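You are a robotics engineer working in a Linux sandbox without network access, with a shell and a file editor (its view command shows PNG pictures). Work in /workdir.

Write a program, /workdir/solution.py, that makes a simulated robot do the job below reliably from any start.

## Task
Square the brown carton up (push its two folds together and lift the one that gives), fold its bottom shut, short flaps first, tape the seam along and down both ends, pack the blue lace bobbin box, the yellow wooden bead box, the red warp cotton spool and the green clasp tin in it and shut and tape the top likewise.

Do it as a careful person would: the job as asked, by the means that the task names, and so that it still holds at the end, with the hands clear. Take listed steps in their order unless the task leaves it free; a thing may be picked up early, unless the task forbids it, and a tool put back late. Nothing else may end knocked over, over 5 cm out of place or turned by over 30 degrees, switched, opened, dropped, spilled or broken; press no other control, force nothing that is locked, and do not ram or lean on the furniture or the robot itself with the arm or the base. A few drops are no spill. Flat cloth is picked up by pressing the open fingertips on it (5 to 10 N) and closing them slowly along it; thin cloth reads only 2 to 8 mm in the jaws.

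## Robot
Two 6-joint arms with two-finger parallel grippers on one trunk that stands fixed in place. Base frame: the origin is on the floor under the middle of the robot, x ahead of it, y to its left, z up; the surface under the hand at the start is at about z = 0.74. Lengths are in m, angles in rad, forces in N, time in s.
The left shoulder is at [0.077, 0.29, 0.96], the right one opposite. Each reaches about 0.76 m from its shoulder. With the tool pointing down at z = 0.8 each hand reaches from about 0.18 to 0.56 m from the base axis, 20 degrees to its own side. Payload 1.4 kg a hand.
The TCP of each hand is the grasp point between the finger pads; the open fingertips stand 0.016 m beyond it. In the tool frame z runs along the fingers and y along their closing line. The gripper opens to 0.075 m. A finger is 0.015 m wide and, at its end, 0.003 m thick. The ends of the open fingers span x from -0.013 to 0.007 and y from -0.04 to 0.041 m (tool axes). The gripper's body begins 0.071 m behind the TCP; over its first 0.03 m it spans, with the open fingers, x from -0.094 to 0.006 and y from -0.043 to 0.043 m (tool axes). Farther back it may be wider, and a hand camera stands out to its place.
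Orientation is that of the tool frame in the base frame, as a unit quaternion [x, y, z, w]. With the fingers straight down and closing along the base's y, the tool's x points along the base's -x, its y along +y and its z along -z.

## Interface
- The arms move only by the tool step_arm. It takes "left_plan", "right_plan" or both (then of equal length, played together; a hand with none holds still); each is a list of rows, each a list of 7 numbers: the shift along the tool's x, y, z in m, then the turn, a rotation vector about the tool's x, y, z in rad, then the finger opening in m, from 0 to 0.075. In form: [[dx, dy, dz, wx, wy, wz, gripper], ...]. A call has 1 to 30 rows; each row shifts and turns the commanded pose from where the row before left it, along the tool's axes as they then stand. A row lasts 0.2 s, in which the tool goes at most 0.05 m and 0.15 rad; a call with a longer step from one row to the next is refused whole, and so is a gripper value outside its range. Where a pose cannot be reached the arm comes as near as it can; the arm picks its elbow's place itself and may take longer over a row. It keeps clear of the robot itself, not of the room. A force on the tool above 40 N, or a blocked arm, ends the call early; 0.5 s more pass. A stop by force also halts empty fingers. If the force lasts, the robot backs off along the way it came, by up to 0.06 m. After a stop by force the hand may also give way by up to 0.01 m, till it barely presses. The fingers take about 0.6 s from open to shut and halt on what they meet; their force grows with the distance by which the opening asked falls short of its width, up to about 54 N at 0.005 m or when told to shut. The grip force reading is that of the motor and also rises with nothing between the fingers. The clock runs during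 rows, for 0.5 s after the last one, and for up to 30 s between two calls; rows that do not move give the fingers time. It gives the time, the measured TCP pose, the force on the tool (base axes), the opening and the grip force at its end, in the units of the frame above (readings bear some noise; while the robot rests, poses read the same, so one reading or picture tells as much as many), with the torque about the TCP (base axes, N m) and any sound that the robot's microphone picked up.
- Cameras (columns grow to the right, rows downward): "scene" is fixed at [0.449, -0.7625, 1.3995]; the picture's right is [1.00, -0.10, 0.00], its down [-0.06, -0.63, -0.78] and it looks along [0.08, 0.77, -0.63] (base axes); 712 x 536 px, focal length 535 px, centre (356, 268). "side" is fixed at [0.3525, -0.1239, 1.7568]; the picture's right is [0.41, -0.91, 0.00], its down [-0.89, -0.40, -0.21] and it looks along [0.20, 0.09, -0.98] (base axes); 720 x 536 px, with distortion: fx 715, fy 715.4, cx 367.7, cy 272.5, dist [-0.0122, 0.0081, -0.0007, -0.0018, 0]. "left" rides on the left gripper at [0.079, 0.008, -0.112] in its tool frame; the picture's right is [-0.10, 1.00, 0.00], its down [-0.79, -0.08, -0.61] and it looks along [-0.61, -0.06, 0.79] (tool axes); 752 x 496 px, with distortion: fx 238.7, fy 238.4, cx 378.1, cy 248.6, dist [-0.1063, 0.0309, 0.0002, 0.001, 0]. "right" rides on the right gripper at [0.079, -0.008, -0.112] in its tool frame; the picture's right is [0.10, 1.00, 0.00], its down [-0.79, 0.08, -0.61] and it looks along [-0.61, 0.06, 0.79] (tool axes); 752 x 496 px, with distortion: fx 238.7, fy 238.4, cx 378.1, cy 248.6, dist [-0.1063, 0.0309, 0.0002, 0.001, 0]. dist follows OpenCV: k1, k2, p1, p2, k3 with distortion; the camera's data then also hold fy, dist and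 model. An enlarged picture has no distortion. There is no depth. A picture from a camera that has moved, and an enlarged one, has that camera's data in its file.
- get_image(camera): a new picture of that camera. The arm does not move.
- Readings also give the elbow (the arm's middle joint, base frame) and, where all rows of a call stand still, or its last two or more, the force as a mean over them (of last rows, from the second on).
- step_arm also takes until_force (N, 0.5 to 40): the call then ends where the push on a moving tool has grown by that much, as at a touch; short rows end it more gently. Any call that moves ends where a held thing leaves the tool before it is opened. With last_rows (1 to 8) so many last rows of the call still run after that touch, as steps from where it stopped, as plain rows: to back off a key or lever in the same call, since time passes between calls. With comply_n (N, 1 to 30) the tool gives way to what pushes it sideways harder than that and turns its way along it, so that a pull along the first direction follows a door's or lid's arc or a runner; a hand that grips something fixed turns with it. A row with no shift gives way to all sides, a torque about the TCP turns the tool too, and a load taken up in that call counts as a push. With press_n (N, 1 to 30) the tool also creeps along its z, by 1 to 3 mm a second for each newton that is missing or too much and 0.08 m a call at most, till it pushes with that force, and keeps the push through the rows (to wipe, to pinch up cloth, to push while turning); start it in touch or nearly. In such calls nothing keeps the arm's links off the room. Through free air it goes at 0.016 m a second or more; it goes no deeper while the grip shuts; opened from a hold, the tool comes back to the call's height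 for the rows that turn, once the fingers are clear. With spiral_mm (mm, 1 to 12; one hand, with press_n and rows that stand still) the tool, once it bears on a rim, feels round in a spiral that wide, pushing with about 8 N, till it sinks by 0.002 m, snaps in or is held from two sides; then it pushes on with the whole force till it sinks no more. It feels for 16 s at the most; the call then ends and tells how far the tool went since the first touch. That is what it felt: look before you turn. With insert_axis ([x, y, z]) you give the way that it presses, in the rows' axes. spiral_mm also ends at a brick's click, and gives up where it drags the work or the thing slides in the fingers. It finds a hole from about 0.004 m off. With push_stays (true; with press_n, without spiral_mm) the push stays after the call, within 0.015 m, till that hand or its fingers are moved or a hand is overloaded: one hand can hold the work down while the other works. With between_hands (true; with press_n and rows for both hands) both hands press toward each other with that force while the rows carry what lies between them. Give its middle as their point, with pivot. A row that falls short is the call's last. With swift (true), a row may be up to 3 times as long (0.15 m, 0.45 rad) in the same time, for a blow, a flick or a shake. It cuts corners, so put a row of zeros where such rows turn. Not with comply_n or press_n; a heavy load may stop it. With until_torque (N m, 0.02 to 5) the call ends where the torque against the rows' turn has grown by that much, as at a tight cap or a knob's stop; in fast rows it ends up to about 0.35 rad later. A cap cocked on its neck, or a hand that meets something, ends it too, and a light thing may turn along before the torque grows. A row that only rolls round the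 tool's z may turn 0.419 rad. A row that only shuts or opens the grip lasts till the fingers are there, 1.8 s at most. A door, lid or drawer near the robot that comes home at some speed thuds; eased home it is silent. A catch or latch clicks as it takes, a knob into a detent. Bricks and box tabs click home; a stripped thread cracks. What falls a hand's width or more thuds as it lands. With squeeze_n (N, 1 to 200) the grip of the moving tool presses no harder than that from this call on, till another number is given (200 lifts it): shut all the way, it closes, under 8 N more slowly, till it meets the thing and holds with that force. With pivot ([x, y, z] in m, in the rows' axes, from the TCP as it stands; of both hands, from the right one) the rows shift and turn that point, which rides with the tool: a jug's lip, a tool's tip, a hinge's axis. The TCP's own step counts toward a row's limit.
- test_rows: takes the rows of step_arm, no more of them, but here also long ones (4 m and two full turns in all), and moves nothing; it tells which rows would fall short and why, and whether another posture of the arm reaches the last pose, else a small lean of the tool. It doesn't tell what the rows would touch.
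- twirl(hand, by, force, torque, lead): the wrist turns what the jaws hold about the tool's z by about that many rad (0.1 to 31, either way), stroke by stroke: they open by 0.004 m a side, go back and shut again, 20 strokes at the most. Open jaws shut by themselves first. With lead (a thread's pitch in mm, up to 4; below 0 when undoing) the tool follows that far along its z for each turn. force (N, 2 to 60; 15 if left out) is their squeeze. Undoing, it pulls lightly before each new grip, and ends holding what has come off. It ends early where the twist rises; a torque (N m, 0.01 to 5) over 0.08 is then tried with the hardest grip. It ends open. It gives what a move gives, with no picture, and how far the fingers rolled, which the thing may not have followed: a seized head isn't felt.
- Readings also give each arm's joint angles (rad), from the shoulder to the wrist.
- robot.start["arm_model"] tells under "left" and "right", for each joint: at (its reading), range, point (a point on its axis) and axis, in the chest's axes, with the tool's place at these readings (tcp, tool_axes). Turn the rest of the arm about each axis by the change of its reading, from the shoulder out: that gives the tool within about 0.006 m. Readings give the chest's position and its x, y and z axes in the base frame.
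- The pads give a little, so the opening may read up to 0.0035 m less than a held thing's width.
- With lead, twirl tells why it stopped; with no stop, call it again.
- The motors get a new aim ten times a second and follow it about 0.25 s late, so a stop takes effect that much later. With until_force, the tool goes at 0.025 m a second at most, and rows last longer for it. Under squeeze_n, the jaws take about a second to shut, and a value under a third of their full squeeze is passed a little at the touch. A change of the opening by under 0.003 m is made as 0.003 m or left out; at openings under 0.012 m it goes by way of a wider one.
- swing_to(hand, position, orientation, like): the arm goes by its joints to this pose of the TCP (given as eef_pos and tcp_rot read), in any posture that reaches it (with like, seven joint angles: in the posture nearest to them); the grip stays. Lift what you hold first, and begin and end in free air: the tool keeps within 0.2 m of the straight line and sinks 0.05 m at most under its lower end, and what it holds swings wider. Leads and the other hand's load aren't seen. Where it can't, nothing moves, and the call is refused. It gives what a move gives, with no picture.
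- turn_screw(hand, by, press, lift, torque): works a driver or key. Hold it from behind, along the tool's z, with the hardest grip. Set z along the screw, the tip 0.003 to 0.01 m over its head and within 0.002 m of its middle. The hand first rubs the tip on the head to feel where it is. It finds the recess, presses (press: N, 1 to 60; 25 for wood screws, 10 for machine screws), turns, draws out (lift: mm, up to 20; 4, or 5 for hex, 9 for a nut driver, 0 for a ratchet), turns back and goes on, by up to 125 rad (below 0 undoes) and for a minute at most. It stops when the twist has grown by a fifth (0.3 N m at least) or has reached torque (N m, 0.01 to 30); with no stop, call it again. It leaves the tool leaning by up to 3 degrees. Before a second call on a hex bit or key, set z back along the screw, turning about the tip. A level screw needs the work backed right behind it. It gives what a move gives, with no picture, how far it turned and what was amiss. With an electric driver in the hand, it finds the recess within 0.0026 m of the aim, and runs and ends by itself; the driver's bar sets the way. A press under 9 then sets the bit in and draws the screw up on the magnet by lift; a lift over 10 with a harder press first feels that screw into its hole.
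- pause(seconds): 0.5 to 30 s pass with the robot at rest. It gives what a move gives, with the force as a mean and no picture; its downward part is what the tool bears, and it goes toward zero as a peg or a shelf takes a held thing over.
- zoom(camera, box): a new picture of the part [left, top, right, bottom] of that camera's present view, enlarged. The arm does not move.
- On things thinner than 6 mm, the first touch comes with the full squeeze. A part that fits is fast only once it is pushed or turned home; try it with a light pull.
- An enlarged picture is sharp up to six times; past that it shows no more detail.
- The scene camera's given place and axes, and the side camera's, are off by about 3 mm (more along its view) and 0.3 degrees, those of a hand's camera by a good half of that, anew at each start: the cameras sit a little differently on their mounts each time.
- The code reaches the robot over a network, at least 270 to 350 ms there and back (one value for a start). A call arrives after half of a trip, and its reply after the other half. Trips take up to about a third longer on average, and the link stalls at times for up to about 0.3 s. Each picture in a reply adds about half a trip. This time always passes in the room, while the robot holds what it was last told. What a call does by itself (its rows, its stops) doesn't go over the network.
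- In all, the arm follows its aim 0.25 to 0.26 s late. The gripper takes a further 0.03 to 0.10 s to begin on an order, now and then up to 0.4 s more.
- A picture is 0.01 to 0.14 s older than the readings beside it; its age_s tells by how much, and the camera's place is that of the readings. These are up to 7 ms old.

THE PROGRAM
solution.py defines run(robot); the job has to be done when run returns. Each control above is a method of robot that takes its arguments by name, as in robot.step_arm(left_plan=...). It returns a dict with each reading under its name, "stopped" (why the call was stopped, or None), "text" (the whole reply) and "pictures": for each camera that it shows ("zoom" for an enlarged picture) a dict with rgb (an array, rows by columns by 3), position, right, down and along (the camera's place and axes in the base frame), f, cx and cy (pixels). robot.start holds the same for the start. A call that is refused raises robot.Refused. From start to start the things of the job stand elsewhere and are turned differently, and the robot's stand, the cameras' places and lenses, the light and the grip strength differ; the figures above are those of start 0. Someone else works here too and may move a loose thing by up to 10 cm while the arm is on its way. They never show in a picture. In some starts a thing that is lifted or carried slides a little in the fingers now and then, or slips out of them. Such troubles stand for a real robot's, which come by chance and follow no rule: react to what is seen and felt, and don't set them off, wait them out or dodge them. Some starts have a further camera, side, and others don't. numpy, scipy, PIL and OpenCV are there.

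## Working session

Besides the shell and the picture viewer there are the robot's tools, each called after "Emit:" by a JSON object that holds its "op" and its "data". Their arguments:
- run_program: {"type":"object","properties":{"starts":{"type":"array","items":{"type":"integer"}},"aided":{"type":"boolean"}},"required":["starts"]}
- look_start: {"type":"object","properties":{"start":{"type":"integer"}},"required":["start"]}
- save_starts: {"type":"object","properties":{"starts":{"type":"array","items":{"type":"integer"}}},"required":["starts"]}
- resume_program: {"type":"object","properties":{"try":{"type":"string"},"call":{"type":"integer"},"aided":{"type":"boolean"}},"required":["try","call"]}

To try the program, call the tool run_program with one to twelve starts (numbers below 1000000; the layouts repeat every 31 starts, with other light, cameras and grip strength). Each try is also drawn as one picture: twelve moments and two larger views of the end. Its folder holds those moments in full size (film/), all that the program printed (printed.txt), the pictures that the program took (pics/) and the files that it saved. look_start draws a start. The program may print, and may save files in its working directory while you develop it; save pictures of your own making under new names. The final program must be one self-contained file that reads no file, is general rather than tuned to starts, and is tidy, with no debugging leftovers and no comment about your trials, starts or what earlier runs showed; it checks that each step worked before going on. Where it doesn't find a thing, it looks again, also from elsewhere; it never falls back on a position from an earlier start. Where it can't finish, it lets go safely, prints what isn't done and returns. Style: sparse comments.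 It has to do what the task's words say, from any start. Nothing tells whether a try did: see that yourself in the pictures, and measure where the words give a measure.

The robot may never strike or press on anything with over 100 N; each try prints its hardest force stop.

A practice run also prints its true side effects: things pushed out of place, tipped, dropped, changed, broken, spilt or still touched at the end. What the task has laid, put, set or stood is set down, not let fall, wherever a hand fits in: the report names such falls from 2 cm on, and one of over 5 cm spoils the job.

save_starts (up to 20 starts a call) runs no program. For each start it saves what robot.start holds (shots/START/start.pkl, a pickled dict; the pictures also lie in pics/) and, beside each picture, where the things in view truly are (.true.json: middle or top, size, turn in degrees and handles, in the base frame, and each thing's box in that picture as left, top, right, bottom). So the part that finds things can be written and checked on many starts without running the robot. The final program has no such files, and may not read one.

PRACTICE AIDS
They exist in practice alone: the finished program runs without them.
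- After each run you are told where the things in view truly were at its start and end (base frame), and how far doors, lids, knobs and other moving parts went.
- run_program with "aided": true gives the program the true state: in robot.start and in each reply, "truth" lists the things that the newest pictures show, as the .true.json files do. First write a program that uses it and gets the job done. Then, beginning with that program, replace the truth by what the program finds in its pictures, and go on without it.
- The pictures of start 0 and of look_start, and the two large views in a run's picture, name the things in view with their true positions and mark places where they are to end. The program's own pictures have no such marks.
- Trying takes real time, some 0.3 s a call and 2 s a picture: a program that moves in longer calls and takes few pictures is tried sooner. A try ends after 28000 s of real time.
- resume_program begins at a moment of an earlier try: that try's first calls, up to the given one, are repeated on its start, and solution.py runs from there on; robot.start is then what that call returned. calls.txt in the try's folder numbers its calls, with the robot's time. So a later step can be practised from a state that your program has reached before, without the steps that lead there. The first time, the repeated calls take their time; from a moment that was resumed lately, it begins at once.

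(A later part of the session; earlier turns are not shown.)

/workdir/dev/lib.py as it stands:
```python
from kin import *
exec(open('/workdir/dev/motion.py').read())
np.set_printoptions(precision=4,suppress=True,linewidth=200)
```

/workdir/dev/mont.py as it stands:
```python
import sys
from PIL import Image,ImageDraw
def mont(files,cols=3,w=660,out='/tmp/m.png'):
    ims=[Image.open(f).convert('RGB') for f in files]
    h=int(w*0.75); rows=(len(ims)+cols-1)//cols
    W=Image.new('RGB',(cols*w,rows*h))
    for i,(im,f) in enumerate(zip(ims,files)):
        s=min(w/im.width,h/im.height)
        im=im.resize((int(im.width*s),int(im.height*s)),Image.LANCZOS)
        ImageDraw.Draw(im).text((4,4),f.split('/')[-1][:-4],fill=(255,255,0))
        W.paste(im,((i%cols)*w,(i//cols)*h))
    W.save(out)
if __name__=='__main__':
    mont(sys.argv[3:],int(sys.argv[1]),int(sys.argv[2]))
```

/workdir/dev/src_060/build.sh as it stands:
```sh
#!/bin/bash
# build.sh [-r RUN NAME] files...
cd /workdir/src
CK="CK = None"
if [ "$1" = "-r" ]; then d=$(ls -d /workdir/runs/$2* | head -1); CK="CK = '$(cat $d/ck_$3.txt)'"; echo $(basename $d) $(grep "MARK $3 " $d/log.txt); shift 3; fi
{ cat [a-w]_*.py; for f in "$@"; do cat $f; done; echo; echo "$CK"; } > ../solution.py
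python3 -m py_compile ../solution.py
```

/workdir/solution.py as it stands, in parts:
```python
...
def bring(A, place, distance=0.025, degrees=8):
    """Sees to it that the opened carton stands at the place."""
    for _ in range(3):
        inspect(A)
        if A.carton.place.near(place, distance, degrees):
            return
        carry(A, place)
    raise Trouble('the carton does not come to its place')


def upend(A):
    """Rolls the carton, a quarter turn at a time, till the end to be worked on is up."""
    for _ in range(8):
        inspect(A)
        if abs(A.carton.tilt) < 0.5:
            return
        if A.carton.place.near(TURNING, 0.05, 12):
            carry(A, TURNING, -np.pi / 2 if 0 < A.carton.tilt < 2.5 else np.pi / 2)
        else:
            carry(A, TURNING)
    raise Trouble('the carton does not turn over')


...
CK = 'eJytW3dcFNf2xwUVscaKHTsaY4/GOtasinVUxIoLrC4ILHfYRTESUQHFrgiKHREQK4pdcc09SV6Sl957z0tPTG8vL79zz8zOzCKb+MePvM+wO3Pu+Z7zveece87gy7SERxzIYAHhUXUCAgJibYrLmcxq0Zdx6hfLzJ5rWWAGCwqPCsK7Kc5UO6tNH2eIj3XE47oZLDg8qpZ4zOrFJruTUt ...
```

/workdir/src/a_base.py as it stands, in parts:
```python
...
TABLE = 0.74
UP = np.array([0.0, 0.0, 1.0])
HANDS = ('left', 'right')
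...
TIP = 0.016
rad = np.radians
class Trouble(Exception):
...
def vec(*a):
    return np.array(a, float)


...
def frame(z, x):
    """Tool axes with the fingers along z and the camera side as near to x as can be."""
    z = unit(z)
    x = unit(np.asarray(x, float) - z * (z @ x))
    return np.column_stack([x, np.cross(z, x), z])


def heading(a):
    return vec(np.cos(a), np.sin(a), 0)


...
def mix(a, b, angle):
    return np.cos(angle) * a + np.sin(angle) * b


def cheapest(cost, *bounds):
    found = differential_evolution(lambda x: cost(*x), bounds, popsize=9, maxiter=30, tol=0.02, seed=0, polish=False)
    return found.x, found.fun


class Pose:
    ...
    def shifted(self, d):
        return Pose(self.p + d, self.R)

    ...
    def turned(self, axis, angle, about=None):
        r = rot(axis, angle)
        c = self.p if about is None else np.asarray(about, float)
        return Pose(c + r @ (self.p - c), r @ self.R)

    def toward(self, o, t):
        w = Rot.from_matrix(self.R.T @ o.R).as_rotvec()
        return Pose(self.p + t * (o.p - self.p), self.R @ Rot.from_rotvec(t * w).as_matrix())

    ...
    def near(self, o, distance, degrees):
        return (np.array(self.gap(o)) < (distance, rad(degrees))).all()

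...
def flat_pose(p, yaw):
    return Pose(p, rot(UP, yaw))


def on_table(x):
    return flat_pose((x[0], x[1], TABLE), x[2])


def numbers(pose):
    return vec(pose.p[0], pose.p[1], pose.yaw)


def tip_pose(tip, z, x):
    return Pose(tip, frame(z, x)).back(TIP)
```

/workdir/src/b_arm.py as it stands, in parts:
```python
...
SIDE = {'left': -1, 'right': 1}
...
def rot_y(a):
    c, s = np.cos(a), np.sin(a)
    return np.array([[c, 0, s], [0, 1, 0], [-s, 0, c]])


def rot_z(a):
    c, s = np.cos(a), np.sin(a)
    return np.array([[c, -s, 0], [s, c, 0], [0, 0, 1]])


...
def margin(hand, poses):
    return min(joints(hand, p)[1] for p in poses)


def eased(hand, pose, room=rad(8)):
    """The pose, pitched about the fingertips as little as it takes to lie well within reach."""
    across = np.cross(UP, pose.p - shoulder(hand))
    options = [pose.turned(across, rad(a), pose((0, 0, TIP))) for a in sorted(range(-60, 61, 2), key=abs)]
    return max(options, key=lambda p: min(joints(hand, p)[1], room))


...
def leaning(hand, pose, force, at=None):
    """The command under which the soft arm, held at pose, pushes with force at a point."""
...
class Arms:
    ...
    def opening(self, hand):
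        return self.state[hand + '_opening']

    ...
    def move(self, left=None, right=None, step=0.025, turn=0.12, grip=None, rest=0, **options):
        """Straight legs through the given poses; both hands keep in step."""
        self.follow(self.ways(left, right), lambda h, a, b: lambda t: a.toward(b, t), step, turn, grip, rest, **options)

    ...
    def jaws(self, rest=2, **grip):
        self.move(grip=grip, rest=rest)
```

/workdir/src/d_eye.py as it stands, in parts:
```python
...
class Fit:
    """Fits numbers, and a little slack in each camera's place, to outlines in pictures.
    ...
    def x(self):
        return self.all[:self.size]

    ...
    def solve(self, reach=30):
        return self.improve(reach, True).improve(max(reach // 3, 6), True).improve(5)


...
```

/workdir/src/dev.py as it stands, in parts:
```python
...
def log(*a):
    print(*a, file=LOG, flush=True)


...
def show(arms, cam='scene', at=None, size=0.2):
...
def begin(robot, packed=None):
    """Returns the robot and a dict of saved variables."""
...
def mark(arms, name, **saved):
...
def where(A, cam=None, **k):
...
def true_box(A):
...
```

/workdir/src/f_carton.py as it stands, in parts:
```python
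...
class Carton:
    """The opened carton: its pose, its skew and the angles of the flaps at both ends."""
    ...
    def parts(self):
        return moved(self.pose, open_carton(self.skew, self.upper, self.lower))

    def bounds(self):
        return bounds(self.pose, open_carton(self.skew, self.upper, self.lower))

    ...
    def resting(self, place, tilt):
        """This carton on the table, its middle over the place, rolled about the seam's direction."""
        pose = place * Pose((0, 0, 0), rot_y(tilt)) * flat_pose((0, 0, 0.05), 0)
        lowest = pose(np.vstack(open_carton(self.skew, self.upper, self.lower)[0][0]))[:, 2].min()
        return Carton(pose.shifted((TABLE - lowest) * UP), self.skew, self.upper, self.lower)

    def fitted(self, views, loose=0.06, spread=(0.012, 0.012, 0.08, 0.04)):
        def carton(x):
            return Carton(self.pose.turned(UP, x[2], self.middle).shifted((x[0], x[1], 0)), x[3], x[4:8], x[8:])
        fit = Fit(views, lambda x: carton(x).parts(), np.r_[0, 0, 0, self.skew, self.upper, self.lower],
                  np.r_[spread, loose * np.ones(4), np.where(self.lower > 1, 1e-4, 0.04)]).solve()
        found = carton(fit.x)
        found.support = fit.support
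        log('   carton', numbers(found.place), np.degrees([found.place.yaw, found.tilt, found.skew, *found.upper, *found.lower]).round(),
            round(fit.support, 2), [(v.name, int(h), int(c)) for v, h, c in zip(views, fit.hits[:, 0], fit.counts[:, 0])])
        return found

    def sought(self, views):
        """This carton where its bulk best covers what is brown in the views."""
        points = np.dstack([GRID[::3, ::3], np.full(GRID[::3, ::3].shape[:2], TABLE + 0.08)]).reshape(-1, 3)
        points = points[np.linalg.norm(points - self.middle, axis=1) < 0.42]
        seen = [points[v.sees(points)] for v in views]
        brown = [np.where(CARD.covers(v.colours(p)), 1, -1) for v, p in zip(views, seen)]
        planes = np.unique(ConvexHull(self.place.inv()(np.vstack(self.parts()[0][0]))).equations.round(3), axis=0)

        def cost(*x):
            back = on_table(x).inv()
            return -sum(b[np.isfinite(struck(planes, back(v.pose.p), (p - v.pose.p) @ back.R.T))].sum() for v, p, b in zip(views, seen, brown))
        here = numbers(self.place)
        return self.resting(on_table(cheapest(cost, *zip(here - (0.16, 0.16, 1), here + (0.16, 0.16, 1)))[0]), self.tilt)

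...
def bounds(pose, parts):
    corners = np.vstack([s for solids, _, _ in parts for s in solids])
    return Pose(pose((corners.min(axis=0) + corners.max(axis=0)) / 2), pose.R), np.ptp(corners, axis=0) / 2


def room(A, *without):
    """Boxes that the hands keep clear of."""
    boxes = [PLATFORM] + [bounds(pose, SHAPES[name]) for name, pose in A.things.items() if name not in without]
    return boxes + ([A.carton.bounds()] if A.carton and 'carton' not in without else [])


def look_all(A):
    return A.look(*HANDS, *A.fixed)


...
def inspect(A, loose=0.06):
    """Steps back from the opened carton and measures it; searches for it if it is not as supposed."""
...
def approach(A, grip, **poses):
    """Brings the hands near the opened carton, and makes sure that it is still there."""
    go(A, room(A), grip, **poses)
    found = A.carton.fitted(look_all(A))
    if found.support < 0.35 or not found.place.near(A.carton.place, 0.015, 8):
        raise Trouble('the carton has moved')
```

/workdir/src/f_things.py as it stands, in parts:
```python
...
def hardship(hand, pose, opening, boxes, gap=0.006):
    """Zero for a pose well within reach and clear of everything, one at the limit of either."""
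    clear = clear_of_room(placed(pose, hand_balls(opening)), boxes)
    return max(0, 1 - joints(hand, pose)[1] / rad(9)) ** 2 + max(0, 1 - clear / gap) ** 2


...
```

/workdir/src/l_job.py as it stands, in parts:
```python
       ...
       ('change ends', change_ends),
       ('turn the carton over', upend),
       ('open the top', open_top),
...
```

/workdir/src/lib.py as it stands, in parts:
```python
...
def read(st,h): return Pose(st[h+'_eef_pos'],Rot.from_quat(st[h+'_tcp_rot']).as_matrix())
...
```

View /tmp/m.png

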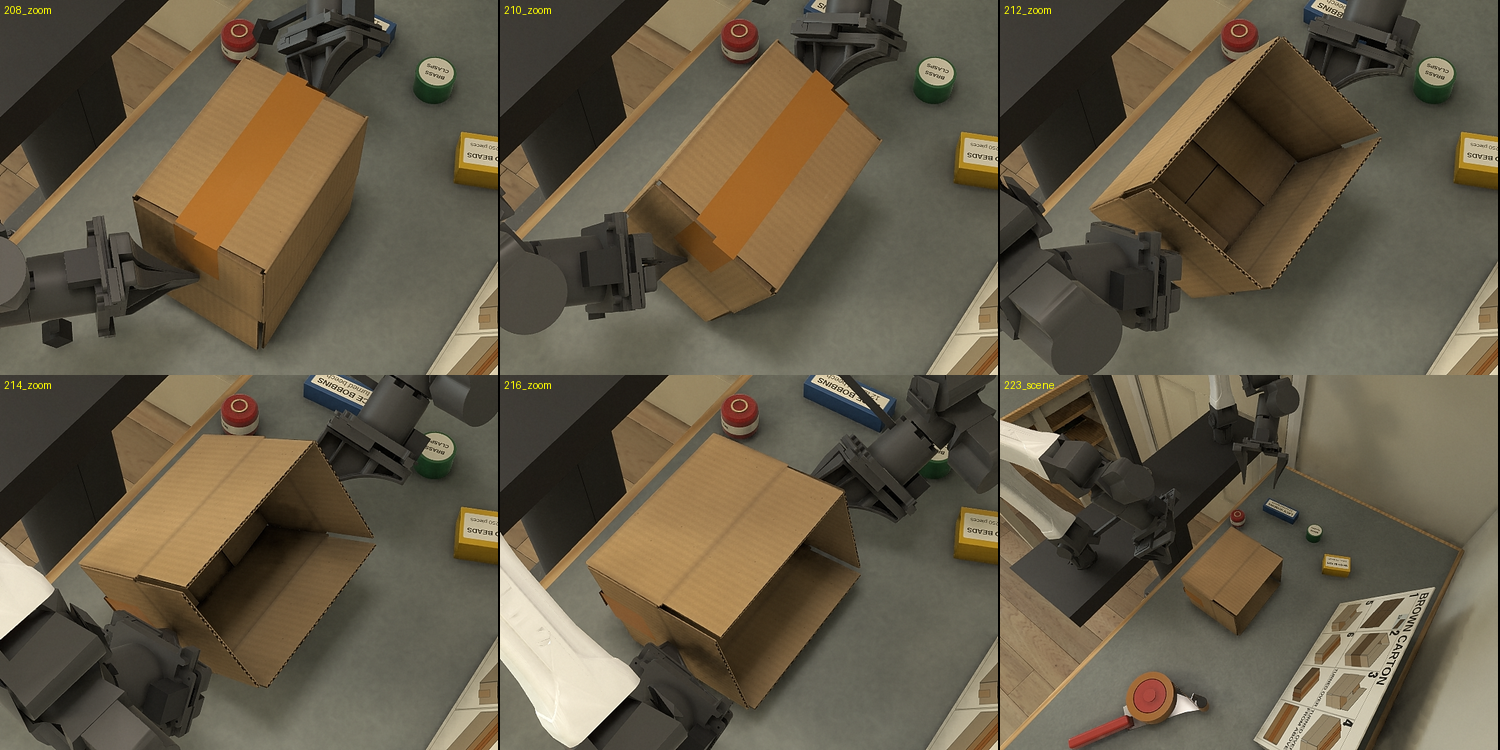

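```bash
cd /workdir; grep -n "stand_up\|STANDING\|TAPING =" runs/048_start24/solution.py runs/049_start24/solution.py runs/058_start24/solution.py dev/src_060/*.py; tail -30 runs/048_start24/solution.py | cut -c1-200; grep -n "carton\b\|TRUE\|flap\|MARK" runs/048_start24/log.txt | cut -c1-200 | tail -12; cat src/lib.py; cat src/fake.py
```

```text
runs/048_start24/solution.py:1008:def stand_up(A, goal):
runs/048_start24/solution.py:1189:    stand_up(A, flat_pose((0.44, -0.13, 0.91), rad(22)))
runs/049_start24/solution.py:1014:def stand_up(A, goal):
runs/049_start24/solution.py:1246:TAPING = flat_pose((0.43, -0.145, 0.91), rad(42))
runs/058_start24/solution.py:1015:def stand_up(A, goal):
dev/src_060/g_square.py:97:def stand_up(A, goal):
VIEWS = []


def view(self, camera, pic):
    v = _view(self, camera, pic)
    VIEWS.append((self.robot.n, camera, {k: x for k, x in self.state.items() if k not in ('pictures', 'truth', 'arm_model')},
                  {k: x for k, x in pic.items() if k != 'rgb'}, v.pose.p, v.pose.R, v.balls, dict(self.robot.now)))
    pickle.dump(VIEWS, open('views.pkl', 'wb'))
    return v


Robot.view = view

FAKE = False
def run(robot):
    A, S = begin(robot, CK)
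    views = A.survey()
    if FAKE: A.things['carton'] = SQUARING.shifted((-0.03, 0.03, 0))
    else: A.calibrate(views)
    drag(A, A.things['carton'], SQUARING)
    see_flat(A)
    mark(A, 'flat')
    square(A)
    inspect(A, spread=(0.012, 0.012, 0.06, 0.1))
    mark(A, 'lying')
    stand_up(A, flat_pose((0.44, -0.13, 0.91), rad(22)))
    inspect(A, loose=(0.2, 0.06, 0.06, 0.06))
    mark(A, 'standing')

CK = None
19:   find carton [ 0.3954 -0.1659  0.0032] 0.77 2200
43:== MARK flat call 31
76:   carton [ 0.3888 -0.0856  0.8115] [ 2. -0. -2. -1. -2. -1. -3. -1. -2. -1.] 0.75 [0.0013 0.0012 0.0039] [('left', 148, 184), ('right', 99, 157), ('scene', 143, 171), ('side', 104, 144)]
77:   TRUE  [ 0.4385 -0.0865  0.813 ] 3 bb=0 bt=0 bw=90 fb=0 ft=0 lb=0 lt=0 lw=90 rb=-0 rt=-0 rw=90
79:== MARK lying call 54
83:   flap 0.0021
91:   carton [ 0.4369 -0.1245  0.91  ] [24. -2. -0.  0.  0. -2. -1.  0. -1. -1.] 0.76 [0.0013 0.0012 0.0046] [('left', 109, 119), ('right', 87, 151), ('scene', 111, 143), ('side', 120, 138)]
92:   TRUE  [ 0.4355 -0.1285  0.86  ] 24 bb=1 bt=0 bw=93 fb=1 ft=2 lb=0 lt=0 lw=87 rb=-0 rt=-0 rw=87
94:== MARK standing call 68
import sys, json, glob, pickle, os
from PIL import Image
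for f in sorted(glob.glob('/workdir/src/[a-w]_*.py')):
    exec(compile(open(f).read(), f, 'exec'))
np.set_printoptions(precision=4,suppress=True,linewidth=200)
deg=np.degrees
def log(*a): pass
def load(path):
    c=json.load(open(path[:-4]+'.json')); c['rgb']=np.array(Image.open(path).convert('RGB')); return c
def start_of(s):
    st=pickle.load(open(f'/workdir/shots/{s}/start.pkl','rb'))
    return st,{t['name']:t for c in st['pictures'] for t in json.load(open(f'/workdir/shots/{s}/pics/000_{c}.true.json'))['things']}
def read(st,h): return Pose(st[h+'_eef_pos'],Rot.from_quat(st[h+'_tcp_rot']).as_matrix())
def flat_true(T):
    t=T['brown carton back wall']; v=-unit(vec(*t['axis'][:2],0)); u=np.cross(v,UP)
    a,b=[vec(*T[f'brown carton back {n} flap']['centre']) for n in('bottom','top')] if 'brown carton back top flap' in T and 'brown carton back bottom flap' in T else (0*v,v)
    return flat_pose(vec(*t['centre'][:2],TABLE)-0.07*u,bearing(v))
def overlay(sights,scale=1):
    ims={}
    for view,pose,solids,tint,others in sights:
        im=ims.setdefault(id(view),cv2.resize(view.rgb.astype(np.uint8),None,fx=scale,fy=scale,interpolation=cv2.INTER_CUBIC))
        w,n=outline(view,pose,solids,others)
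        if not len(w): continue
        uv=view.project(w@np.vstack(solids),pose); e=edge_profiles(view,uv,n,tint,1).max(axis=1)
        for p,g in zip(uv,e): cv2.circle(im,tuple(int(v) for v in ((p+0.5)*scale-0.5)*16),16,(0,255,0) if g>0.5 else (255,0,255),-1,cv2.LINE_AA,4)
    return list(ims.values())
def sheet(ims,cols,w,path='/tmp/m.png'):
    ims=[cv2.resize(i,(w,int(w*i.shape[0]/i.shape[1])),interpolation=cv2.INTER_AREA) for i in ims]; h=max(i.shape[0] for i in ims)
    W=np.zeros((h*((len(ims)+cols-1)//cols),w*cols,3),np.uint8)
    for k,i in enumerate(ims): W[k//cols*h:k//cols*h+i.shape[0],k%cols*w:k%cols*w+w]=i
    Image.fromarray(W).save(path)
def run_dir(tag):
    return sorted(glob.glob(f'/workdir/runs/{tag}*'))[-1]
def recorded(tag):
    d=run_dir(tag); V=pickle.load(open(d+'/views.pkl','rb')); out=[]
    files=sorted(glob.glob(d+'/pics/*.png'),key=lambda f:int(os.path.basename(f).split('_')[0]))
    metas={f:json.load(open(f[:-4]+'.json')) for f in files}
    for n,cam,st,meta,p,R,balls,now in V:
        f=next(f for f in files if (n==0)==('/000_' in f) and np.allclose(metas[f]['position'],meta['position'],atol=2e-4) and abs(metas[f]['f']-meta['f'])<0.2); files.remove(f)
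        pic=dict(meta); pic['rgb']=np.array(Image.open(f).convert('RGB')); out.append((n,cam,st,pic,Pose(p,R),balls,now))
    return out
def resurvey(tag):
    R=recorded(tag)
    class B: pass
    b=B(); b.start=dict(R[0][2]); b.start['pictures']={r[1]:r[3] for r in R if r[0]==0}
    A=Robot(b); views=[]
    for n,cam,st,pic,*_ in R:
        if n>21: break
        A.state=st; views.append(A.view(cam,pic))
    T={}
    for r in R[:16][::-1]: T.update(r[6])
    return A,views,T
def as_seen(tag,calls=None):
    out=[]
    for n,cam,st,pic,P,balls,now in recorded(tag):
        if calls is None or n in calls:
            v=View(pic,P,balls,cam); v.n=n; v.now=now; v.state=st; out.append(v)
    return out
def paint_fit(fit,scale=1):
    return overlay([(v,fit.camera(k),s,p,o) for k,v in enumerate(fit.views) for s,p,o in fit.shapes(fit.x)],scale)
def crop(view,im,centre,size):
    s=im.shape[1]/view.rgb.shape[1]; u,v=view.project(np.array([centre]))[0]*s; w=size*view.focal[0]/np.linalg.norm(centre-view.pose.p)*s
    M=np.array([[150/w,0,150-150*u/w],[0,150/w,150-150*v/w]]); return cv2.warpAffine(im,M,(300,300),flags=cv2.INTER_AREA)

def true_of(*a): pass
def truth(*a): pass
"""Dry run of solution.py on a perfect robot: catches typos and reach problems."""
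import sys,pickle,json,os,numpy as np
from scipy.spatial.transform import Rotation as Rot
os.makedirs('/tmp/fake',exist_ok=True); os.chdir('/tmp/fake')
s=int(sys.argv[1]); ns={'__name__':'solution'}
exec(open('/workdir/solution.py').read(),ns)
class R:
    class Refused(Exception): pass
    def __init__(r):
        r.start=pickle.load(open(f'/workdir/shots/{s}/start.pkl','rb'))
        r.start['truth']=[t for c in r.start['pictures'] for t in json.load(open(f'/workdir/shots/{s}/pics/000_{c}.true.json'))['things']]
        r.st={k:v for k,v in r.start.items() if k not in('pictures','truth')}; r.st['text']=''; r.st['heard']='rip snap'
        if ns.get('CK'):
            cmd=ns['loads'](ns['zlib'].decompress(ns['base64'].b64decode(ns['CK'])))[1]['sent']
            for h,P in cmd.items(): r.st[h+'_eef_pos']=r.start[h+'_eef_pos']=P.p; r.st[h+'_tcp_rot']=r.start[h+'_tcp_rot']=Rot.from_matrix(P.R).as_quat()
    def step_arm(r,**k):
        for h in('left','right'):
            p=np.array(r.st[h+'_eef_pos']);Q=Rot.from_quat(r.st[h+'_tcp_rot'])
            for w in k.get(h+'_plan',[]):
                assert np.linalg.norm(w[:3])<=.0501 and np.linalg.norm(w[3:6])<=.1501,w
                p=p+Q.apply(w[:3]);Q=Q*Rot.from_rotvec(w[3:6]);r.st[h+'_opening']=w[6]
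            r.st[h+'_eef_pos']=p;r.st[h+'_tcp_rot']=Q.as_quat()
        r.st['time']+=.85+.2*len(k.get('left_plan',k.get('right_plan')))
        return dict(r.st)
    def swing_to(r,**k): return dict(r.st)
    def pause(r,seconds): r.st['time']+=seconds; return dict(r.st)
    def get_image(r,camera): return {'pictures':{camera:r.start['pictures'][camera]},'truth':r.start['truth']}
    def zoom(r,camera,box): return {'pictures':{'zoom':r.start['pictures'][camera]},'truth':r.start['truth']}
ns['Robot'].feel=lambda self,**p:self.move(**p)
ns['FAKE']=True
exec("""
Carton.fitted=lambda self,*a,**k:setattr(self,'support',1) or self
Carton.flap_angles=lambda self,*a:self.upper
Carton.taped=lambda self,*a:np.ones(3)
spot=lambda *a:True
WIDTH=[0]
_take=take
def take(A,hand,name,width,plan):
    WIDTH[0]=width; return _take(A,hand,name,width,plan)
Arms.opening=lambda self,h:self.held[h][1] if h in self.held else self.grip[h] or WIDTH[0]
def calibrate(self,views):
    T=self.robot.truth
    for n in ITEMS: self.things[n]=on_table((*T[n]['centre'][:2],rad(T[n].get('yaw',0))))
    t=T['brown carton back wall']; v=-unit(vec(*t['axis'][:2],0))
    self.things['carton']=flat_pose(vec(*t['centre'][:2],TABLE)-0.07*np.cross(v,UP),bearing(v))
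    g=T.get('red tape gun',{'centre':(0.5,-0.48),'yaw':5})
    self.things['gun']=on_table((*g['centre'][:2],rad(g['yaw'])))
    self.table=table_map(views[:len(self.robot.start['pictures'])],self.things)
Robot.calibrate=calibrate
Robot.look=lambda self,*c:[]
LOW_SPOTS=[]
_report=report
def report(self,track,aim):
    _report(self,track,aim)
    if 'left' in track and not self.held:
        for p in track['left']:
            b=placed(p,hand_balls(self.grip['left'])); LOW_SPOTS.append((self.robot.n,b[b[:,2]-b[:,3]<0.79]))
""",ns)
src=open('/workdir/solution.py').read()
exec(src[src.index('def square(A)'):src.index('# ---',src.index('def square(A)'))].replace('0.002 < closer < 0.03','True'),ns)
if len(sys.argv)>2: exec(sys.argv[2],ns)
ns['run'](R())
L=open('log.txt').read().split('\n')
print('\n'.join(l[:150] for l in L if any(w in l for w in ('!!','STEP','plan','stance','pack')))); print([l for l in L if l.startswith('#')][-1])
pickle.dump(ns['LOW_SPOTS'],open('low.pkl','wb'))
```

```bash
cd /workdir/src; python3 - <<'EOF'
import re
s=open('f_carton.py').read()
a=s.index("    def fitted(self"); b=s.index("    def sought(self")
s=s[:a]+'''    def other_end(self):
        return Carton(self.pose * Pose((0, 0, -0.1), rot_y(np.pi)), -self.skew, self.lower[[1, 0, 2, 3]], self.upper[[1, 0, 2, 3]])

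    def fitted(self, views, loose=0.06, hanging=False):
        def carton(x):
            pose = self.pose.turned(self.pose.R[:, 1], x[4]).turned(UP, x[3], self.middle).shifted(x[:3])
            return Carton(pose, x[5], x[6:10], x[10:])
        spread = (0.008, 0.008, 0.008, 0.06, 0.2, 0.04) if hanging else (0.012, 0.012, 1e-4, 0.08, 1e-4, 0.04)
        fit = Fit(views, lambda x: carton(x).parts(), np.r_[np.zeros(5), self.skew, self.upper, self.lower],
                  np.r_[spread, loose * np.ones(4), np.where(self.lower > 1, 1e-4, 0.04)]).solve()
        found = carton(fit.x)
        found.support = fit.support
        log('   carton', numbers(found.place), np.degrees([found.place.yaw, found.tilt, found.skew, *found.upper, *found.lower]).round(),
            round(fit.support, 2), [(v.name, int(h), int(c)) for v, h, c in zip(views, fit.hits[:, 0], fit.counts[:, 0])])
        return found

'''+s[b:]
open('f_carton.py','w').write(s)
EOF
cat > j_turn.py <<'EOF'


# ---------------------------------------------------------------- moving the carton

STANDING = on_table((0.44, -0.13, rad(22)))
PACKING = on_table((0.44, -0.19, rad(7)))


def stand_up(A):
    """Lifts the lying carton by the upper flap of its near end and sets it down on its far end."""
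    lying, goal = A.carton.pose, A.carton.resting(STANDING, 0)
    edge = Pose(lying((0.0715, 0.03 + 0.07 * A.carton.skew, 0.07)), np.column_stack([-lying.R[:, 2], lying.R[:, 1], UP]))
    z = heading(rad(10))
    grip = edge * tip_pose((0.028, 0, 0), z, np.cross(z, UP)).turned((0, 1, 0), rad(35), (0, 0, 0))
    at = lambda ahead, up: grip.shifted(edge.R @ (ahead, 0, up))

    def hung(tilt):
        hinge = flat_pose((0.0715, 0.03, 0), 0).turned((0, 1, 0), -rad(tilt), (-0.073, 0, TABLE - goal.pose.p[2])).p
        return goal.pose * Pose(hinge - 0.058 * rot_y(rad(80))[:, 0], frame(rot_y(rad(80)) @ z, (0, -1, 0)))

    approach(A, {'right': 0.07}, right=at(-0.05, 0))
    A.move(right=at(0.008, 0), step=0.015)
    A.move(right=at(0.012, 0.025), step=0.008, grip={'right': 0}, rest=3)
    log('   flap', A.opening('right'))
    A.carton, A.doubts = goal, [A.carton]
    A.move(right=at(0.03, 0.1), step=0.02)
    above = hung(22).shifted(0.02 * UP)
    A.move(right=[A.cmd['right'].toward(above, 0.5).shifted(0.03 * UP), above], step=0.02)
    A.move(right=[hung(tilt) for tilt in (22, 15, 8, 0)], step=0.012, rest=1)
    A.jaws(right=0.04)
    A.move(right=[eased('right', A.cmd['right'].shifted(d * UP)) for d in (0.03, 0.06)])


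def carry(A, place, over=False):
    """Takes the carton by its end walls between two fingertips; to turn it over, lets it swing round them."""
    start = A.carton
    pivot = vec(0, 0, -0.02 if start.lower.max() > 1 else -0.05)
    goal = start.resting(place, 0 if over else start.tilt)
    first, last = Pose(start.pose(pivot), start.place.R), Pose(goal.pose(pivot), place.R)
    high = Pose((*last.p[:2], TABLE + 0.14), last.R)
    rolled = lambda axle, angle: axle * Pose((0, 0, 0), rot_y(angle))
    stages = [(first, start), (last, goal)] + [(rolled(axle, rad(55)), goal) for axle in (high, last) if over]

    def clamp(hand, stance, axle, gap=0.0, force=0.0):
        steep, slope, spin = stance
        inward = vec(0, SIDE[hand], 0)
        R = frame(mix(rot_y(slope)[:, 0], inward, steep), inward) @ rot_z(spin)
        corner = max((R @ (x, y, TIP) for x in (-0.013, 0.007) for y in (-0.003, 0.003)), key=inward.dot)
        contact = -(0.102 + gap - 0.0003 * force) * inward
        grip = axle * Pose(contact - corner, R)
        return leaning(hand, grip, axle.R @ inward * force, axle(contact)) if force else grip

    def stance_for(hand):
        boxes = [room(A, 'carton') + [carton.bounds()] for _, carton in stages]

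        def cost(*stance):
            poses = [clamp(hand, stance, axle, 0.02) for axle, _ in stages]
            wishes = (stance[0] - 0.85) ** 2 + 0.3 * over * np.cos(2 * stance[2]) ** 8 - 0.4 * margin(hand, poses)
            return wishes + sum(hardship(hand, pose, 0, b, 0.02) for pose, b in zip(poses, boxes))
        stance, price = cheapest(cost, (0.5, 1.15), (0, 1.9), (-2, 4.5))
        log('   stance', hand, np.degrees(stance).round(), round(price, 2))
        return stance

    def hold(*axles, force=8, **options):
        A.move(*[[clamp(h, stances[h], axle, 0, force) for axle in axles] for h in HANDS], step=0.012, turn=0.07, **options)

    stances = {h: stance_for(h) for h in HANDS}
    approach(A, {h: 0 for h in HANDS}, **{h: clamp(h, stances[h], first, 0.035) for h in HANDS})
    A.carton = goal
    A.move(*[[clamp(h, stances[h], first, *row) for row in ((0.004, 0), (0, 3), (0, 8))] for h in HANDS], step=0.01)
    end = Pose((*last.p[:2], first.p[2]), last.R)
    hold(*[first.toward(end, t).shifted(0.008 * UP) for t in np.linspace(0, 1, 5)])
    if over:
        A.doubts = [start.resting(place, tilt) for tilt in rad([90, 180, -90])]
        if WATCH: show(A, at=last.p, size=0.25); true_box(A)
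        hold(high, *[rolled(high, rad(a)) for a in (20, 40, 55)], rest=5)
        if WATCH: show(A, at=last.p, size=0.25); true_box(A)
        roll = rad(25)
        hold(rolled(high, roll), rest=2)
        views = look_all(A)
        hanging = [Carton(rolled(high, tilt) * flat_pose(-pivot, 0), start.skew, start.upper, start.lower) for tilt in rad(np.arange(-60, 61, 30))]
        found = max((c.fitted(views, hanging=True) for c in hanging), key=lambda c: c.support)
        if WATCH: show(A, at=last.p, size=0.25); true_box(A)
        roll = np.clip(roll - found.tilt, 0, rad(55))
        hold(rolled(high, roll))
        if WATCH: show(A, at=last.p, size=0.25); true_box(A)
        last = rolled(last, roll)
    hold(last.shifted(-0.002 * UP))
    if WATCH: show(A, at=last.p, size=0.25); true_box(A)
    A.move(*[[clamp(h, stances[h], last, *row) for row in ((0, 3), (0.004, 0), (0.035, 0))] for h in HANDS], step=0.008)


def bring(A, place, distance=0.025, degrees=8):
    """Sees to it that the opened carton stands at the place."""
    for _ in range(3):
        inspect(A)
        if A.carton.place.near(place, distance, degrees):
            return
        carry(A, place)
    raise Trouble('the carton does not come to its place')


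def upend(A):
    for _ in range(4):
        inspect(A)
        if abs(A.carton.tilt) < 0.5:
            return
        if not A.carton.place.near(on_table((0.45, -0.1, 0)), 0.06, 20):
            carry(A, on_table((0.45, -0.1, 0)))
        else:
            stand_up(A)
    raise Trouble('the carton does not stand up')


def change_ends(A):
    A.carton.upper = rad([87, 87, 95, 95])
    A.carton = A.carton.other_end()


def turn_over(A):
    for _ in range(4):
        inspect(A)
        if abs(A.carton.tilt) < 0.5:
            return
        carry(A, PACKING, True)
    raise Trouble('the carton does not turn over')
EOF
sed -i '/^PACKING = /d' k_pack.py
sed -i "s/('turn the carton over', upend)/('turn the carton over', turn_over)/" l_job.py
cat > x_t.py <<'EOF'
WATCH = True
def run(robot):
    A, S = begin(robot, CK)
    change_ends(A)
    inspect(A)
    carry(A, PACKING, True)
    inspect(A)
    mark(A, 'over')
EOF
./build.sh -r 058_start24 taped dev.py x_t.py && python3 fake.py 24
```

```text
058_start24 == MARK taped call 142
   stance left [ 50.  44. 148.] -0.16
   stance right [ 36.  24. -35.] -0.0
   !!route left 2 -0.003 [0.014 0.225]
#157 t30 r [292 -256 986] e[0 -0 0|0 -0 -0] F[0 -1 -0] o75.0 
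```

Emit:
{"op": "resume_program", "data": {"try": "058_start24", "call": 142, "aided": true}}

```text
start 24: the program ran to its end; ended at 352 s after 32 calls; force stops 0; side effects: none; picture: runs/065_start24/film.png
truly, at the start (base frame, m): brown carton middle [0.395, -0.1, 0.741], turned -90.0 degrees; blue lace bobbin box middle [0.352, 0.221, 0.754], turned -176.0 degrees; brown carton inside top [0.35, -0.1, 0.813], turned -90.0 degrees; yellow wooden bead box middle [0.601, 0.135, 0.758], turned -154.0 degrees; red warp cotton spool middle [0.259, 0.109, 0.761], turned -59.0 degrees; green clasp tin middle [0.489, 0.201, 0.757], turned -168.0 degrees; brown carton left bottom flap middle [0.313, -0.07, 0.747], turned to 0.0 degrees (shut 90.0, open 0.0); brown carton front bottom flap middle [0.31, -0.1, 0.741], turned to 0.0 degrees (shut 90.0, open 0.0); brown carton left wall middle [0.395, -0.07, 0.747], turned to 2.0 degrees (shut 90.0, open 0.0); brown carton back bottom flap middle [0.309, -0.24, 0.75], turned to 0.0 degrees (shut 90.0, open 0.0); brown carton back wall middle [0.395, -0.24, 0.75], turned to 178.0 degrees (shut 90.0, open 0.0); brown carton left top flap middle [0.477, -0.07, 0.747], turned to 0.0 degrees (shut 90.0, open 0.0); brown carton front top flap middle [0.48, -0.1, 0.741], turned to 0.0 degrees (shut 90.0, open 0.0); brown carton back top flap middle [0.48, -0.24, 0.75], turned to 0.0 degrees (shut 90.0, open 0.0); red tape gun middle [0.414, -0.486, 0.769], turned 10.0 degrees; door lever middle [0.089, 0.522, 1.021], turned to -0.0 degrees (shut 0.0, open 40.0)
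truly, at the end (base frame, m): brown carton middle [0.363, -0.2, 0.86], turned -79.0 degrees; blue lace bobbin box middle [0.352, 0.221, 0.754], turned -176.0 degrees; brown carton inside top [0.434, -0.186, 0.905], turned -79.0 degrees; yellow wooden bead box middle [0.601, 0.135, 0.758], turned -154.0 degrees; red warp cotton spool middle [0.259, 0.109, 0.761], turned -59.0 degrees; green clasp tin middle [0.489, 0.201, 0.757], turned -168.0 degrees; brown carton front bottom flap middle [0.398, -0.193, 0.91], turned to 90.3 degrees (shut 90.0, open 0.0); brown carton left wall middle [0.415, -0.09, 0.86], turned to 87.3 degrees (shut 90.0, open 0.0); brown carton left bottom flap middle [0.42, -0.125, 0.905], turned to 93.8 degrees (shut 90.0, open 0.0); brown carton right bottom flap middle [0.449, -0.254, 0.904], turned to 94.7 degrees (shut 90.0, open 0.0); brown carton right wall middle [0.454, -0.289, 0.86], turned to 87.3 degrees (shut 90.0, open 0.0); brown carton back bottom flap middle [0.47, -0.186, 0.91], turned to 90.3 degrees (shut 90.0, open 0.0); brown carton left top flap middle [0.415, -0.09, 0.778], turned to 0.0 degrees (shut 90.0, open 0.0); brown carton front top flap middle [0.364, -0.2, 0.775], turned to 1.1 degrees (shut 90.0, open 0.0); brown carton back wall middle [0.505, -0.179, 0.86], turned to 92.7 degrees (shut 90.0, open 0.0); brown carton right top flap middle [0.454, -0.289, 0.778], turned to -0.0 degrees (shut 90.0, open 0.0)
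truly, parts that move: brown carton left bottom flap turns from 90 (shut) to 0 (open) degrees: 0 at the start, 0 to 94.4 on the way, 93.8 at the end; brown carton front bottom flap turns from 90 (shut) to 0 (open) degrees: 0 at the start, 0 to 90.4 on the way, 90.3 at the end; brown carton left wall turns from 90 (shut) to 0 (open) degrees: 2 at the start, 2 to 87.3 on the way, 87.3 at the end; brown carton back bottom flap turns from 90 (shut) to 0 (open) degrees: 0 at the start, 0 to 90.5 on the way, 90.3 at the end; brown carton back wall turns from 90 (shut) to 0 (open) degrees: 178 at the start, 92.7 to 178 on the way, 92.7 at the end; brown carton left top flap turns from 90 (shut) to 0 (open) degrees: 0 at the start, 0 to 0 on the way, 0 at the end; brown carton front top flap turns from 90 (shut) to 0 (open) degrees: 0 at the start, 0 to 1.7 on the way, 1.1 at the end; brown carton back top flap turns from 90 (shut) to 0 (open) degrees: 0 at the start, 0 to 1.9 on the way, 0.1 at the end
```

```bash
cd /workdir; d=$(ls -d runs/* | tail -1); echo $d; cut -c1-200 $d/log.txt; python3 dev/mont.py 3 450 $(ls $d/pics/*zoom.png) $(ls $d/pics/*scene.png | tail -1)
```

```text
runs/065_start24
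#143 t305 l [352 56 1039] e[-3 1 -1|0 0 0] F[-1 1 -0] o74.9 
#143 t305 r [288 -229 1053] e[0 1 2|0 -0 0] F[2 1 1] o74.9 
   carton [ 0.4267 -0.1472  0.7139] [  41. -180.    3.   -0.   -2.   -2.   -1.   87.   87.   95.   95.] 0.73 [('left', 120, 161), ('right', 119, 188), ('scene', 146, 200), ('side', 167, 199)]
   TRUE  [ 0.425 -0.15   0.86 ] 41 bb=90 bt=0 bw=93 fb=90 ft=2 lb=94 lt=0 lw=87 rb=95 rt=-0 rw=87
   stance left [ 50.  43. 145.] -0.16
   stance right [ 37.  24. -40.] -0.02
#148 t314 l [319 -31 826] e[-2 -0 -0|0 0 -0] F[-1 -1 2] o0.0 
#148 t314 r [521 -266 840] e[-1 1 4|0 -0 0] F[3 -2 -1] o0.0 
   carton [ 0.426  -0.1469  0.7086] [  41. -180.    2.    0.   -1.   -2.   -0.   87.   87.   95.   95.] 0.73 [('left', 100, 137), ('right', 103, 158), ('scene', 141, 190), ('side', 161, 196)]
#153 t319 l [344 -58 827] e[-4 18 -12|5 1 1] F[-5 7 -1] o0.0 
#153 t319 r [498 -238 837] e[10 -7 -4|-2 -5 0] F[0 -3 1] o0.0 
#154 t322 l [417 -69 832] e[2 20 -17|4 1 4] F[-5 11 1] o0.0 
#154 t322 r [447 -303 847] e[11 -12 -3|-4 -2 -2] F[2 -8 -2] o0.0 
   PIC155 bb=90 bw=93 fb=90 ft=1 lb=94 lt=0 lw=87 rb=95 rt=-0 rw=87 carton[0.363, -0.196, 0.866] -80.0 90
   BOX [ 0.434  -0.1865  0.866 ] roll 0 left [ 0.416 -0.087  0.86 ] right [ 0.452 -0.286  0.872]
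#156 t329 l [418 -70 881] e[-4 14 -11|4 1 1] F[-6 10 -1] o0.0 
#156 t329 r [458 -302 893] e[6 -13 -7|-4 -3 1] F[0 -8 1] o0.0 
   PIC157 bb=90 bw=93 fb=90 ft=1 lb=94 lt=0 lw=87 rb=95 rt=-0 rw=87 carton[0.415, -0.188, 0.955] -80.0 143
   BOX [ 0.459 -0.185  0.898] roll 52 left [ 0.442 -0.085  0.896] right [ 0.476 -0.285  0.9  ]
#158 t332 l [413 -71 875] e[-6 17 -18|4 3 2] F[2 4 -1] o0.0 
#158 t332 r [452 -303 889] e[9 -13 -8|-5 -2 -1] F[4 -8 -2] o0.0 
   carton [ 0.4544 -0.1849  0.2096] [ 12. -62.   3.   2.   0.  -4.   3.  87.  87.  95.  95.] 0.42 [('left', 49, 153), ('right', 55, 129), ('scene', 47, 130), ('side', 96, 169)]
   carton [ 0.4406 -0.1852  0.2103] [ 12. -37.   2.  -1.  -4.  -3.  -0.  87.  87.  95.  95.] 0.28 [('left', 8, 150), ('right', 25, 144), ('scene', 63, 177), ('side', 82, 156)]
   carton [ 0.4153 -0.1906  0.2058] [12. 26. -2. -1. -0. -5.  2. 87. 87. 95. 95.] 0.51 [('left', 83, 167), ('right', 45, 173), ('scene', 82, 141), ('side', 124, 177)]
   carton [ 0.4151 -0.1911  0.2037] [12. 26. -3. -2. -2. -3.  1. 87. 87. 95. 95.] 0.52 [('left', 69, 154), ('right', 62, 180), ('scene', 81, 143), ('side', 130, 180)]
   carton [ 0.4174 -0.1902  0.2094] [12. 29. -2. -1. -0. -0.  1. 87. 87. 95. 95.] 0.38 [('left', 30, 170), ('right', 39, 175), ('scene', 61, 133), ('side', 120, 177)]
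   PIC163 bb=90 bw=93 fb=90 ft=1 lb=94 lt=0 lw=87 rb=95 rt=-0 rw=87 carton[0.381, -0.194, 0.933] -78.0 117
   BOX [ 0.4445 -0.1855  0.9   ] roll 27 left [ 0.424 -0.086  0.895] right [ 0.465 -0.285  0.905]
#164 t339 l [414 -70 871] e[-2 18 -19|5 3 3] F[0 6 1] o0.0 
#164 t339 r [448 -304 888] e[11 -13 -3|-5 -2 -3] F[1 -6 1] o0.0 
   PIC165 bb=90 bw=93 fb=90 ft=1 lb=94 lt=0 lw=87 rb=95 rt=-0 rw=87 carton[0.365, -0.196, 0.904] -79.0 94
   BOX [ 0.4355 -0.186   0.8995] roll 4 left [ 0.416 -0.087  0.888] right [ 0.455 -0.285  0.911]
#166 t341 l [415 -71 817] e[-1 18 -17|5 2 3] F[-1 7 2] o0.0 
#166 t341 r [448 -304 832] e[12 -13 -3|-5 -2 -3] F[-0 -6 2] o0.0 
   PIC167 bb=90 bt=0 bw=93 ft=1 lb=94 lt=0 lw=87 rb=95 rt=-0 rw=87 carton[0.364, -0.2, 0.86] -79.0 90
   BOX [ 0.435  -0.1895  0.86  ] roll 0 left [ 0.416 -0.09   0.86 ] right [ 0.454 -0.289  0.86 ]
#168 t344 l [414 -33 819] e[-2 2 -3|0 0 1] F[1 -2 -3] o0.0 
#168 t344 r [453 -343 833] e[1 -0 2|-0 0 0] F[0 0 -0] o0.0 
#169 t348 l [372 15 972] e[-2 0 -3|-0 -0 1] F[-0 -0 -2] o74.9 
#169 t348 r [293 -255 989] e[1 1 3|0 -0 -0] F[1 -1 1] o74.9 
   carton [ 0.4351 -0.1856  0.1948] [11. -0. -2. -1. -1. -1. -2. 87. 87. 95. 95.] 0.74 [('left', 117, 159), ('right', 112, 183), ('scene', 140, 174), ('side', 133, 156)]
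   carton [ 0.4053 -0.1873  0.1957] [11. 90. -1.  0.  1. -0. -1. 87. 87. 95. 95.] 0.42 [('left', 32, 137), ('right', 105, 191), ('scene', 60, 137), ('side', 47, 110)]
   carton [ 0.4355 -0.1864  0.1972] [  11. -180.    2.   -1.   -2.   -2.   -1.   87.   87.   95.   95.] 0.8 [('left', 110, 132), ('right', 94, 139), ('scene', 157, 186), ('side', 156, 177)]
   carton [ 0.4697 -0.1833  0.1929] [ 11. -90.  -1.   1.   5.  -1.   5.  87.  87.  95.  95.] 0.41 [('left', 42, 150), ('right', 82, 165), ('scene', 45, 130), ('side', 66, 129)]
   TRUE  [ 0.4345 -0.1895  0.86  ] 11 bb=90 bt=0 bw=93 fb=90 ft=1 lb=94 lt=0 lw=87 rb=95 rt=-0 rw=87
#174 t352 r [293 -255 989] e[0 1 3|0 -0 -0] F[2 0 -0] o74.9 
== MARK over call 174
```

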